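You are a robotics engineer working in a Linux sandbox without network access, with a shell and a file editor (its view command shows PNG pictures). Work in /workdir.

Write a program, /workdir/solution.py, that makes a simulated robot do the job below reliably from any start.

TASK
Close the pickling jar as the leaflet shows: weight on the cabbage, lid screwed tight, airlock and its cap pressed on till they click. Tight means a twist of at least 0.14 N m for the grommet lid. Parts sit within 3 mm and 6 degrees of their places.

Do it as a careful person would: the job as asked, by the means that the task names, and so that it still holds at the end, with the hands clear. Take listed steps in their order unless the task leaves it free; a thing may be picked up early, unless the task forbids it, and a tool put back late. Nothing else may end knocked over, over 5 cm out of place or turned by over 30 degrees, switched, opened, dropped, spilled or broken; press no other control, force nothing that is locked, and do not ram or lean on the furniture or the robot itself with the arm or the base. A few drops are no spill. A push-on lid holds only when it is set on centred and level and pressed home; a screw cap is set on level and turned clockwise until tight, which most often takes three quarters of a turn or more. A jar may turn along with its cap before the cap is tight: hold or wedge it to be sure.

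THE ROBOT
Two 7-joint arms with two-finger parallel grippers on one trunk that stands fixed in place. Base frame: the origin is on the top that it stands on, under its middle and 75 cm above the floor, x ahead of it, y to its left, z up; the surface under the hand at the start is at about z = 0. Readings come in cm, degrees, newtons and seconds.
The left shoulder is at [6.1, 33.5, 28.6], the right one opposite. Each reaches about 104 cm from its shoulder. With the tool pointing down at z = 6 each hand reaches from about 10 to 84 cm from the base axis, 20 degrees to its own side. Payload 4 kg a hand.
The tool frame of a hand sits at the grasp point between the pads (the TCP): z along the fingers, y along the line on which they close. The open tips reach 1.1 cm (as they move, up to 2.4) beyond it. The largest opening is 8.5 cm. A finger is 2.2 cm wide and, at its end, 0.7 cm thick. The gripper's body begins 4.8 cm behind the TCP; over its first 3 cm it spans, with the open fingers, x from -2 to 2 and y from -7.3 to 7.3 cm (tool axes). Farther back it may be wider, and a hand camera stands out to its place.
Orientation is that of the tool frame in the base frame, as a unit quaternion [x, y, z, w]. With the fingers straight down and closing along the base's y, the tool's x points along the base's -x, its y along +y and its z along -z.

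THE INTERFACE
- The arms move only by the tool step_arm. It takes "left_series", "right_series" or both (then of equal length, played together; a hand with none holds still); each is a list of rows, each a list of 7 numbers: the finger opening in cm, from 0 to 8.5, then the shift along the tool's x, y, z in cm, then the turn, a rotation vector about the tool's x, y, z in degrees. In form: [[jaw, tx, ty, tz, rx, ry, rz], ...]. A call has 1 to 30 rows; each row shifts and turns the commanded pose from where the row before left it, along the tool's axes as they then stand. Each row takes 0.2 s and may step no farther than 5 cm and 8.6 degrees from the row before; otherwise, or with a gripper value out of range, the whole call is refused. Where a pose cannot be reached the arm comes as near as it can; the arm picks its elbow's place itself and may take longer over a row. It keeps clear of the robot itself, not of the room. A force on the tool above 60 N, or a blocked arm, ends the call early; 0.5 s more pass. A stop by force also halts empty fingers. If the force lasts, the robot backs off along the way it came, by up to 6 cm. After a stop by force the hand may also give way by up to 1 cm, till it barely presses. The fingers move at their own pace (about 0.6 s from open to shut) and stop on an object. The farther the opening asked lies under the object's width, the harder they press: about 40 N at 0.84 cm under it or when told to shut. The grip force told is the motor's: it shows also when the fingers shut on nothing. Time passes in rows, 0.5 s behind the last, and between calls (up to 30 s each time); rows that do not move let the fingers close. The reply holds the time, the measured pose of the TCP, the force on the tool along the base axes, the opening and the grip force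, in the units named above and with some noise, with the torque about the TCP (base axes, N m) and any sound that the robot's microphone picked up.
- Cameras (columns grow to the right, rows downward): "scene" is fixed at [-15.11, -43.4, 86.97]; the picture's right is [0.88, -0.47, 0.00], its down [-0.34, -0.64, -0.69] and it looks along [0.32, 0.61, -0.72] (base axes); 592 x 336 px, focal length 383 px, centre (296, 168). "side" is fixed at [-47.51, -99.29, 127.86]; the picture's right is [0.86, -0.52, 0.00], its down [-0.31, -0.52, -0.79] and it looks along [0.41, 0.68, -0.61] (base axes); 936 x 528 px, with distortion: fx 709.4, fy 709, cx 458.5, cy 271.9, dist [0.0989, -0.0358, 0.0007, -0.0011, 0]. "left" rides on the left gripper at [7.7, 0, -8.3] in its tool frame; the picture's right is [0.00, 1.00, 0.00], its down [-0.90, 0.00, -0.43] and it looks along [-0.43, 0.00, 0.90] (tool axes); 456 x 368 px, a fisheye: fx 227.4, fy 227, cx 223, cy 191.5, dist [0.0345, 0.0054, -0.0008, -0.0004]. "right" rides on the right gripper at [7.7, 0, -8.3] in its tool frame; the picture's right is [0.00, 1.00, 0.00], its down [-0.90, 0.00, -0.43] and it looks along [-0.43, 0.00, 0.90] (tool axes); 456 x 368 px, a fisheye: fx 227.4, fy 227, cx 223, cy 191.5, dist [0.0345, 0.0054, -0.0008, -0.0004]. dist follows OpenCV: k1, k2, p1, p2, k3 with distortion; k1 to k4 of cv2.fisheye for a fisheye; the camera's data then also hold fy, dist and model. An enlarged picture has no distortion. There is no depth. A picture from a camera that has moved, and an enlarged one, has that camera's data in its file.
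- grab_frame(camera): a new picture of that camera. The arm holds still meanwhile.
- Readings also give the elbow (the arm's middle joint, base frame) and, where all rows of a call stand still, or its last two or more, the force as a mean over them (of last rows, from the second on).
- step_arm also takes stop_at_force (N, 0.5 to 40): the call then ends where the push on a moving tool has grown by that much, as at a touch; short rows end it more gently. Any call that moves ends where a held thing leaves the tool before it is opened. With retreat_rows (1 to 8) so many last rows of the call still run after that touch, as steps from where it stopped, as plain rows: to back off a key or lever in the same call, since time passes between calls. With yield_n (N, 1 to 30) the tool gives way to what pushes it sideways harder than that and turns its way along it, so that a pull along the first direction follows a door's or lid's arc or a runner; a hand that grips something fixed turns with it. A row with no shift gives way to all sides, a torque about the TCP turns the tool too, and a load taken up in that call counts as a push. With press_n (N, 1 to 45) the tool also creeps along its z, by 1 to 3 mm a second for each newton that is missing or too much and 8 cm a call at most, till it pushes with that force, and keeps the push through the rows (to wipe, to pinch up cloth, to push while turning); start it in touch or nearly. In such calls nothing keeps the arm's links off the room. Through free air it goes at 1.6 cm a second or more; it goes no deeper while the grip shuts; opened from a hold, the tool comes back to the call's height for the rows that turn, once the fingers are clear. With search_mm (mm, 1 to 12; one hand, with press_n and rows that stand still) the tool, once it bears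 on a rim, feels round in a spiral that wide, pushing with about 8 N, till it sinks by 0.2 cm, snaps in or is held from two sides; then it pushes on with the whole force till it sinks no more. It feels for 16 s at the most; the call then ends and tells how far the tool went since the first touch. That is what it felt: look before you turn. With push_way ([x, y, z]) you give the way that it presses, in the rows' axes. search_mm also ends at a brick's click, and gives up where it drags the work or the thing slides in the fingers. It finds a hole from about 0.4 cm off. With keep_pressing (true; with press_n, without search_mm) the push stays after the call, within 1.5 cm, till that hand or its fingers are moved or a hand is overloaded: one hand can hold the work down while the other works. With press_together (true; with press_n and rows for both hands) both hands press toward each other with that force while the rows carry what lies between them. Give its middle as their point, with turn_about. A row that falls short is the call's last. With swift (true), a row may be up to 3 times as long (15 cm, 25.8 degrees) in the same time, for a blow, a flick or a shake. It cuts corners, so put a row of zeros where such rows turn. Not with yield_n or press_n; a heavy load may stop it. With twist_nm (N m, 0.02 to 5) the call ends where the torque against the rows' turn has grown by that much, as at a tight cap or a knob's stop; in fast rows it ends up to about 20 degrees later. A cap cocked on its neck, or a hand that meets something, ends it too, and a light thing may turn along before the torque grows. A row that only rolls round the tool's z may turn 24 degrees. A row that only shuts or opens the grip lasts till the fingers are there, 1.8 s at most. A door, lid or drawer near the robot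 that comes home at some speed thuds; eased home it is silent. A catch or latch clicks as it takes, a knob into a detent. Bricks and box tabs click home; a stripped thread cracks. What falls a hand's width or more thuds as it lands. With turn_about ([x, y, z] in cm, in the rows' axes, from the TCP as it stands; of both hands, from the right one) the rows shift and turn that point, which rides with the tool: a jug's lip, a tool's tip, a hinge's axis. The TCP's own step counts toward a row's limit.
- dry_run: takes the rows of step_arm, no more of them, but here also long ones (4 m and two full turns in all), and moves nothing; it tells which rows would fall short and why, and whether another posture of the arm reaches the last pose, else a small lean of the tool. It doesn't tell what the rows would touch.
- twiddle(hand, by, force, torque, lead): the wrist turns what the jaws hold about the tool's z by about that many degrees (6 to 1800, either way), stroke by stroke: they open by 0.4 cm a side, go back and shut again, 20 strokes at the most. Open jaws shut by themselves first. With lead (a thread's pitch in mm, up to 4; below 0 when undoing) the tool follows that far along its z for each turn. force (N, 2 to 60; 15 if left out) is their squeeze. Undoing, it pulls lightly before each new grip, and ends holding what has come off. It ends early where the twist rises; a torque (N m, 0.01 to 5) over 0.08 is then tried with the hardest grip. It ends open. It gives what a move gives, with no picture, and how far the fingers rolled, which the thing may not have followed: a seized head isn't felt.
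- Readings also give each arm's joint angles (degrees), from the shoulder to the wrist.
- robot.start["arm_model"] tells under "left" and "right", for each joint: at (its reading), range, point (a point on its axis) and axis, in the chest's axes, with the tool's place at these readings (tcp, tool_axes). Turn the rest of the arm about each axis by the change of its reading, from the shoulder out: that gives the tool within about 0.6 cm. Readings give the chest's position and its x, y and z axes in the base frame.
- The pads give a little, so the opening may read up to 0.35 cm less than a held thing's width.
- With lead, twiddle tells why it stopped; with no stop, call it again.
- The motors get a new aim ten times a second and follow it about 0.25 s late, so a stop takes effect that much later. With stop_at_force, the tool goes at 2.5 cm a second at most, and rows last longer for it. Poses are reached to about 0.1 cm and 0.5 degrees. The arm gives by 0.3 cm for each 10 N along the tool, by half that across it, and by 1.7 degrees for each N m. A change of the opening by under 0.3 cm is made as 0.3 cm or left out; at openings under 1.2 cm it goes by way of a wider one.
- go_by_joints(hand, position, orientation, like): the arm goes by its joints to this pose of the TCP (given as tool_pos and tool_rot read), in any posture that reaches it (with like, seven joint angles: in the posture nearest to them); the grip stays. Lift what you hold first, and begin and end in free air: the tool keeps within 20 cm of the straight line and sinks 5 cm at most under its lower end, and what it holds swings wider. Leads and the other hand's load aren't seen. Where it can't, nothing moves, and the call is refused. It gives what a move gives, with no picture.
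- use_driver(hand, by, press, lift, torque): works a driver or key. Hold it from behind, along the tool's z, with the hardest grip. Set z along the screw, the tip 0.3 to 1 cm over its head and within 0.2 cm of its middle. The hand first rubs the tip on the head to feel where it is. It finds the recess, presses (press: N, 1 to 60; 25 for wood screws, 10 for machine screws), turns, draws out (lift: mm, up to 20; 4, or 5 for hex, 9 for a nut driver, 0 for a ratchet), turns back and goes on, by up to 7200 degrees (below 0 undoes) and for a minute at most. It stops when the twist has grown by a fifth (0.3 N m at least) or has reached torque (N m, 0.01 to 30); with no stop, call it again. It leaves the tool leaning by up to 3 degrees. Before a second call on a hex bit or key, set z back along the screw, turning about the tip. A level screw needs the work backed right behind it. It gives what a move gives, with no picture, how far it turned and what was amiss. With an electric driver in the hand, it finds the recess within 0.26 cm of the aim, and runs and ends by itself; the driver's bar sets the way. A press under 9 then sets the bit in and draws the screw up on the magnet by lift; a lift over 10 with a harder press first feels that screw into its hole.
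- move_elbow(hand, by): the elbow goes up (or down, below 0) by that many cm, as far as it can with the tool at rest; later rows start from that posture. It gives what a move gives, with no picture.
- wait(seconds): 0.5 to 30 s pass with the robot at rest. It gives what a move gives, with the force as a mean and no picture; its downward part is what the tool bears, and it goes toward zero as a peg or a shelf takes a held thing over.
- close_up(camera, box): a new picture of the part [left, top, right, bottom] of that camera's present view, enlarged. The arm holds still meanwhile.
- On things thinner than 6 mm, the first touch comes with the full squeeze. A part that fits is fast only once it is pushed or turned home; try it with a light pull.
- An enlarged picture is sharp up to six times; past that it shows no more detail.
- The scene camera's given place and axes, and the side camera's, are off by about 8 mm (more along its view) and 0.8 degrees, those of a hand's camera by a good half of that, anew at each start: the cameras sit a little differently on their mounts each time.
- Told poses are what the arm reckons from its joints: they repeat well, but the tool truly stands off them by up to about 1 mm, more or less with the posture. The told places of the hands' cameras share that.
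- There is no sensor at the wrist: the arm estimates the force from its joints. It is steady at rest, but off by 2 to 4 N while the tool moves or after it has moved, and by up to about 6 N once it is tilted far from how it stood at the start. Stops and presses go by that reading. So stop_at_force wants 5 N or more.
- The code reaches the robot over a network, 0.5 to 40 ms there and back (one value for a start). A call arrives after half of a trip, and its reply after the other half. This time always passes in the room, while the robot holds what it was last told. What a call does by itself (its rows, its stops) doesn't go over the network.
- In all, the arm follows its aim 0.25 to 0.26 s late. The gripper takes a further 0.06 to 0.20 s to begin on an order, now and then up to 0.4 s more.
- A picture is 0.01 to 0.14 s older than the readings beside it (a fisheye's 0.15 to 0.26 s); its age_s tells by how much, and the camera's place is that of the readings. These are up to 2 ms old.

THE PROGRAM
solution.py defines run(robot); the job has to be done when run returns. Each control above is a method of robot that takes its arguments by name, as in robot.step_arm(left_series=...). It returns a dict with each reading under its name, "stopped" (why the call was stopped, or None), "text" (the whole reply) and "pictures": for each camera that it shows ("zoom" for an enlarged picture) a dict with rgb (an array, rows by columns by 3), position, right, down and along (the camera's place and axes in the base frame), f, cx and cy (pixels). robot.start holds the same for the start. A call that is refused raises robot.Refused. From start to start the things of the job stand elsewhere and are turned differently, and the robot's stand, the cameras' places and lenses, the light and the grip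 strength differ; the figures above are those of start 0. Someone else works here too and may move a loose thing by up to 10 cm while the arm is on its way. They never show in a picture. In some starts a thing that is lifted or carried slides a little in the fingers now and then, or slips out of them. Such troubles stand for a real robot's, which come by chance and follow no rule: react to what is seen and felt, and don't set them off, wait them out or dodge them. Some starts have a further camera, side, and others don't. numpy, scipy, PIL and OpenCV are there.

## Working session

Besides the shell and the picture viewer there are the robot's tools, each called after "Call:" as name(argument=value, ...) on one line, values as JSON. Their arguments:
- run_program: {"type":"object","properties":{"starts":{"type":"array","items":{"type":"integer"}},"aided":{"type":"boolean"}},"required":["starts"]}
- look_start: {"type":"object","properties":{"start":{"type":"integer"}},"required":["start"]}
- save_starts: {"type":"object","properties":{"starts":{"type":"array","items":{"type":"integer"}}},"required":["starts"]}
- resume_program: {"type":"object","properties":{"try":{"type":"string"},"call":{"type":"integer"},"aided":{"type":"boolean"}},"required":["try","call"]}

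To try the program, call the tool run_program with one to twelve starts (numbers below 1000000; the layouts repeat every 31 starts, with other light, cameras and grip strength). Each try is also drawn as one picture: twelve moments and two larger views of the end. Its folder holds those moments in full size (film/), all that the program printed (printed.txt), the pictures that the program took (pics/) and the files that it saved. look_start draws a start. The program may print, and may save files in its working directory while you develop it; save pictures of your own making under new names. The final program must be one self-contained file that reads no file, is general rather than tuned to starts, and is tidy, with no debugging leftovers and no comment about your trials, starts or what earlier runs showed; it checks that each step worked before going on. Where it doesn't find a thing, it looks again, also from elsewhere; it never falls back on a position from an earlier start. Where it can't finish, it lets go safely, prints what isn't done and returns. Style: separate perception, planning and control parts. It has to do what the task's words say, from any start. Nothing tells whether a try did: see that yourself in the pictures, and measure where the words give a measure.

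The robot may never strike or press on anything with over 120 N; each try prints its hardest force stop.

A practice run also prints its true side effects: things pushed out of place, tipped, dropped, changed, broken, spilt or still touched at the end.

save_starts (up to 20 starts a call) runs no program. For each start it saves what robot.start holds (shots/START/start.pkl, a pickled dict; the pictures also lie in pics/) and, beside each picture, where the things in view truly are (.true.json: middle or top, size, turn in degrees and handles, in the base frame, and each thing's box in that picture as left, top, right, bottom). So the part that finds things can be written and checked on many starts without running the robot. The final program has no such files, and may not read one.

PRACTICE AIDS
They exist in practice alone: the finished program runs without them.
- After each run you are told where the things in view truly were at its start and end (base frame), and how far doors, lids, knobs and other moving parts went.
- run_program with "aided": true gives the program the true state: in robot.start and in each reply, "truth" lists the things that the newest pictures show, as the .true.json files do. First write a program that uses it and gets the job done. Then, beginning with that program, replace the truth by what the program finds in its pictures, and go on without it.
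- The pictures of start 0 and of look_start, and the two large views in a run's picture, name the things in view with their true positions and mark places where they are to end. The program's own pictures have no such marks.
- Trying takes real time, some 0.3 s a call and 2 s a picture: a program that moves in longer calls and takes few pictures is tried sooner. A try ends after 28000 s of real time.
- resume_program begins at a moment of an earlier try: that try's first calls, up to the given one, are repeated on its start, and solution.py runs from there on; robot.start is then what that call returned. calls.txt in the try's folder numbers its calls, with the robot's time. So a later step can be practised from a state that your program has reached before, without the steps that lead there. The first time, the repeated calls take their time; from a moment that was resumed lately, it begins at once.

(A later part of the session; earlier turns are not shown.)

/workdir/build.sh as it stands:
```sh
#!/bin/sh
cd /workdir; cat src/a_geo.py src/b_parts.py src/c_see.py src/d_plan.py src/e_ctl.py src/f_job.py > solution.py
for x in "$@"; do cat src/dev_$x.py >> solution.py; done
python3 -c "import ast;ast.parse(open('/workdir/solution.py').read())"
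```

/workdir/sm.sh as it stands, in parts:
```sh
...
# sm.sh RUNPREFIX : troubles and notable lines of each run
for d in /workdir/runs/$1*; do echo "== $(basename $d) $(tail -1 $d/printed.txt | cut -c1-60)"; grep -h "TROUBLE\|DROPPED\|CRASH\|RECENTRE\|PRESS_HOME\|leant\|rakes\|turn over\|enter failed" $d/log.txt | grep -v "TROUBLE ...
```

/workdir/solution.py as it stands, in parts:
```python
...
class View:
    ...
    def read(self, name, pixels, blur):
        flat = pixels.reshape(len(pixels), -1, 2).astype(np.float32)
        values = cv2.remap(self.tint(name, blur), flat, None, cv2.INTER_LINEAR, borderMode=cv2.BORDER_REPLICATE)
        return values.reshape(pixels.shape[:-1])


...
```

View /workdir/runs/084_start1287/film.png

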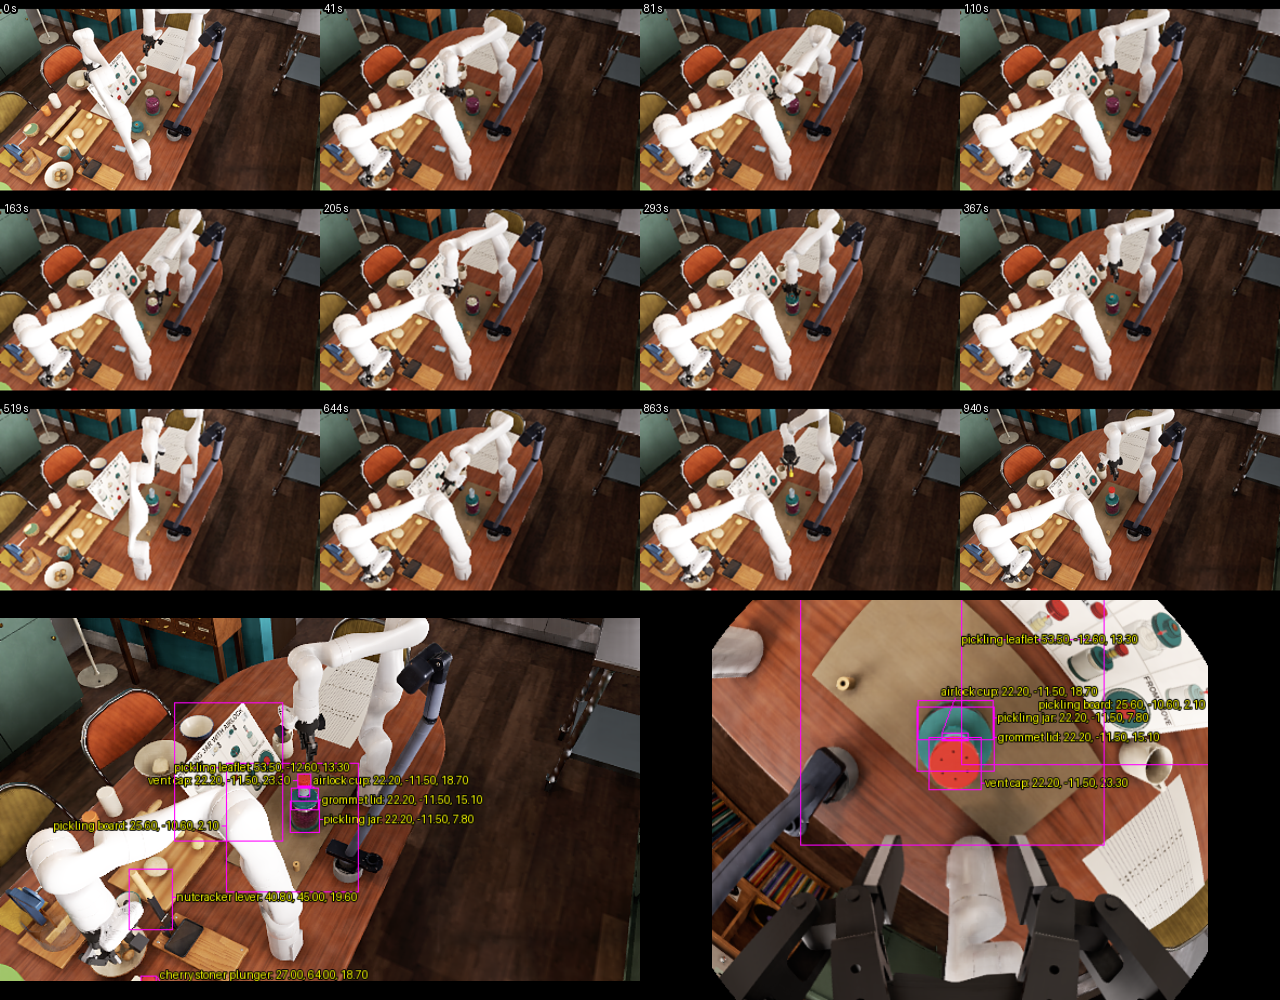

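```bash
cd /workdir && sed -n 1,5p runs/084_start1287/calls.txt | cut -c1-250; echo ...; grep -n -i -E "click|twist|stopp" runs/084_start1287/calls.txt | cut -c1-250 | head -30; echo; sed -n 452,562p src/f_job.py
```

```text
1 1.4 s step_arm
2 15.2 s go_by_joints
3 15.9 s step_arm
4 19.3 s go_by_joints
5 20.3 s wait
...

    def off_centre(self, part):
        return (part.middle(self.places[part]) - self.places[JAR].foot) * [1, 1, 0]

    def centre(self, part):
        """Take a part by its knob, lift it a little and set it down in the middle; returns the hand."""
        offset = self.off_centre(part)
        self.shift_jar(self.places[JAR].foot)
        for hand, grasp, pose in self.reached(self.planner.regrips(self.arms, part, offset)):
            along = unit(np.cross(pose.axes[:, 1], UP))
            half = along * (offset @ along) / 2     # across that line, the closing fingers centre it
            hand.move(hand.way_out.shifted(half))
            if part is BELL:    # the fingers come down on the cup's rim, and close until they fit into it
                hand.feel(pose.shifted(half - 0.3 * UP), 0.15)
                pose = pose.shifted((hand.pose.origin[2] - 0.35 - pose.origin[2]) * UP)
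                hand.set_jaw(grasp.span + 0.5)
            hand.feel(pose.shifted(half), 0.2)
            hand.grip(grasp)
            for shift in (0.3 * UP + half, 0.3 * UP - half, 0.05 * UP - half):
                hand.feel(pose.shifted(shift), 0.2)
            self.let_go(hand, clearance=0.6)
            return hand
        raise Trouble(f"no hand can reach the {part.name} in its place")

    def lay_in(self, part):
        """Lower a part to its seat, or as near as the fingers can go, let it go and see that it lies in the middle."""
        hand = self.right
        if part not in self.seated:
            hand = self.fetch(part)
            pose = self.bring(hand)
            if hand.feel(pose, 0.3) and hand.pose.origin[2] > pose.origin[2] + 0.6:
                raise Trouble(f"the {part.name} caught on the way in")
            self.let_go(hand)
        for _ in range(3):
            self.check(hand, part)
            if norm(self.off_centre(part)) < self.allowance[part]:
                self.centred.add(part)
                return
            self.allowance[part] = min(self.allowance[part] + 0.02, FAR_OFF_CENTRE)
            hand = self.centre(part)
        raise Trouble(f"the {part.name} does not stay in the middle")

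    def stroke(self, hand, grasp, start):
        """One clockwise turn of the lid; returns the twist that the lid bore at its end."""
        lid = self.places[LID]
        if hand.feel(start, 0.3):
            raise Trouble("the fingers met something on the way to the lid")
        hand.way_out = None
        hand.grip(grasp)
        hand.press(LID_PRESS, hand.still(5))
        if not hand.twist(lid.foot, grasp.sweep - 6, LID_PRESS, twist_nm=0.45):
            hand.twist(lid.foot, 6, LID_PRESS)
        held = hand.reading("torque")[2]
        turned = angle(hand.pose.axes[:, 1], start.axes[:, 1])
        self.places[LID] = lid.raised(max(-THREAD_PITCH * turned / 360, self.places[JAR].at(LID.seat)[2] - lid.foot[2]))
        hand.release(grasp.opening - grasp.hold.width)
        twist = held - hand.reading("torque")[2]
        if twist < TIGHT:
            start = start.shifted(0.5 * UP)
            hand.move(*(start.turned(turn(-left * UP), lid.foot)
                        for left in np.linspace(turned, 0, 1 + int(np.ceil(turned / 8)))))
        return twist

    def tighten_lid(self):
        for hand, grasp, pose in self.reached(self.planner.from_above(self.arms, LID, LID.holds[0], (150, 90, 45))):
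            for _ in range(0, 1000, grasp.sweep):
                if self.stroke(hand, grasp, grasp.load().pose_near(self.places[LID], pose)) >= TIGHT:
                    hand.move(hand.pose.shifted(3.5 * UP))
                    self.places[LID] = self.places[JAR].raised(LID.seat)
                    return self.check(hand, LID)
            raise Trouble("the lid does not get tight")
        raise Trouble("no hand can turn the lid")

    def screw_on(self):
        hand = self.right
        if LID not in self.seated:
            hand = self.set_on(LID, THREAD_RISE + 0.3)
            self.let_go(hand, THREAD_RISE)
        self.check(hand, LID)
        self.tighten_lid()

    def press_until_click(self, hand, forces):
        height = hand.pose.origin[2]
        for force in forces:
            if not hand.clicked and hand.pose.origin[2] > height - 0.6:
                hand.press(force, hand.still(6))
        return hand.clicked

    def press_home(self, part):
        """Press on a part from above with the fingertips, which bear more than a grip does."""
        for hand, _, pose in self.reached(self.planner.from_above(self.arms, part, part.crown)):
            hand.clicked = False
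            if hand.feel(pose.shifted(-0.8 * UP), 0.2) and self.press_until_click(hand, (20, 30, 38, 45, 45)):
                self.clicked.add(part)
            return self.check(hand, part)
        raise Trouble(f"no hand can press on the {part.name}")

    def click_on(self, part):
        """Set a part on and press it home, harder and harder until it clicks."""
        hand = self.right
        if part not in self.seated:
            hand = self.set_on(part, 0.5)
            if self.press_until_click(hand, (12, 18, 24)):
                self.clicked.add(part)
            self.let_go(hand)
        self.check(hand, part)
        for _ in range(2):
            if part not in self.clicked:
                self.press_home(part)
        if part not in self.clicked:
            self.move_into_the_open(part)
            raise Trouble(f"the {part.name} does not click")
```

```bash
cd /workdir && python3 - <<'E'
import glob,re,collections,hashlib
ds=sorted(glob.glob('runs/08[234]_start*'))
me=hashlib.md5(open('solution.py','rb').read()).hexdigest()
print(len(ds),'tries; same file in all:',all(hashlib.md5(open(d+'/solution.py','rb').read()).hexdigest()==me for d in ds))
c=collections.defaultdict(set)
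for d in ds:
    for l in open(d+'/printed.txt'):
        k=re.sub(r'the (weight|lid|airlock cup|float bell|vent cap)','the PART',l.strip())
        c[k].add(d[-4:])
for k,v in c.items(): print(len(v),k,sorted(v) if len(v)<15 else '')
E
grep -n -E "^(TIGHT|FAR_OFF_CENTRE)" solution.py; sed -n 585,640p src/f_job.py; md5sum solution.py
```

```text
31 tries; same file in all: True
8 Trouble: the fingers did not close on the PART ['1271', '1272', '1277', '1278', '1290', '1295', '1299', '1300']
15 Trouble: the PART is not quite where it was seen 
31 The jar is closed. 
4 Trouble: the PART has slid in the fingers ['1276', '1284', '1287', '1293']
2 Trouble: the arm cannot bring the PART to the jar ['1276', '1295']
9 Trouble: the PART is no longer in the fingers ['1274', '1278', '1282', '1287', '1292', '1295', '1296', '1297', '1298']
1 Trouble: the PART does not stay in the middle ['1280']
1 Trouble: the PART caught on the way in ['1287']
1571:FAR_OFF_CENTRE = 0.25   # the most that is put up with where centring does not help
1574:TIGHT = 0.3             # the twist that counts as tight, with room for the error of the reading
    def attempt(self, step, recover):
        """Try a step until it works, in other ways as the failures add up; False if it never does."""
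        for count in range(ATTEMPTS):
            self.planner.variety = max(0, count - 1) * 1.5
            try:
                if count:
                    recover()
                step()
                return True
            except (Trouble, self.robot.Refused) as trouble:
                print(f"Trouble: {trouble}")
        return False

    def leave(self):
        """Put down what is still held, and take the hands away."""
        self.withdraw()
        for hand in self.hands.values():
            if hand.load:
                self.put_down(hand)
                hand.rise()

    def unload(self):
        """Lower what is held until it bears on something, and let it go there."""
        for hand in self.hands.values():
            if hand.load:
                hand.feel(hand.pose.shifted(-lowest_point(hand.pose, hand.width, hand.load) * UP), 0.3)
                hand.release(1.5)

    def do(self):
        steps = [("find the parts", self.prepare),
                 ("put the weight on the cabbage", partial(self.lay_in, WEIGHT)),
                 ("screw the lid on tight", self.screw_on),
                 ("press the airlock cup on", partial(self.click_on, CUP)),
                 ("put the float bell in", partial(self.lay_in, BELL)),
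                 ("press the vent cap on", partial(self.click_on, CAP))]
        try:
            while steps and self.attempt(steps[0][1], self.recover):
                steps.pop(0)
        finally:
            self.attempt(self.leave, self.unload)
            print("Not done: " + "; ".join(name for name, _ in steps) if steps else "The jar is closed.")


def run(robot):
    Job(robot).do()
0dd48f29751905d328e2416001615d64  solution.py
```

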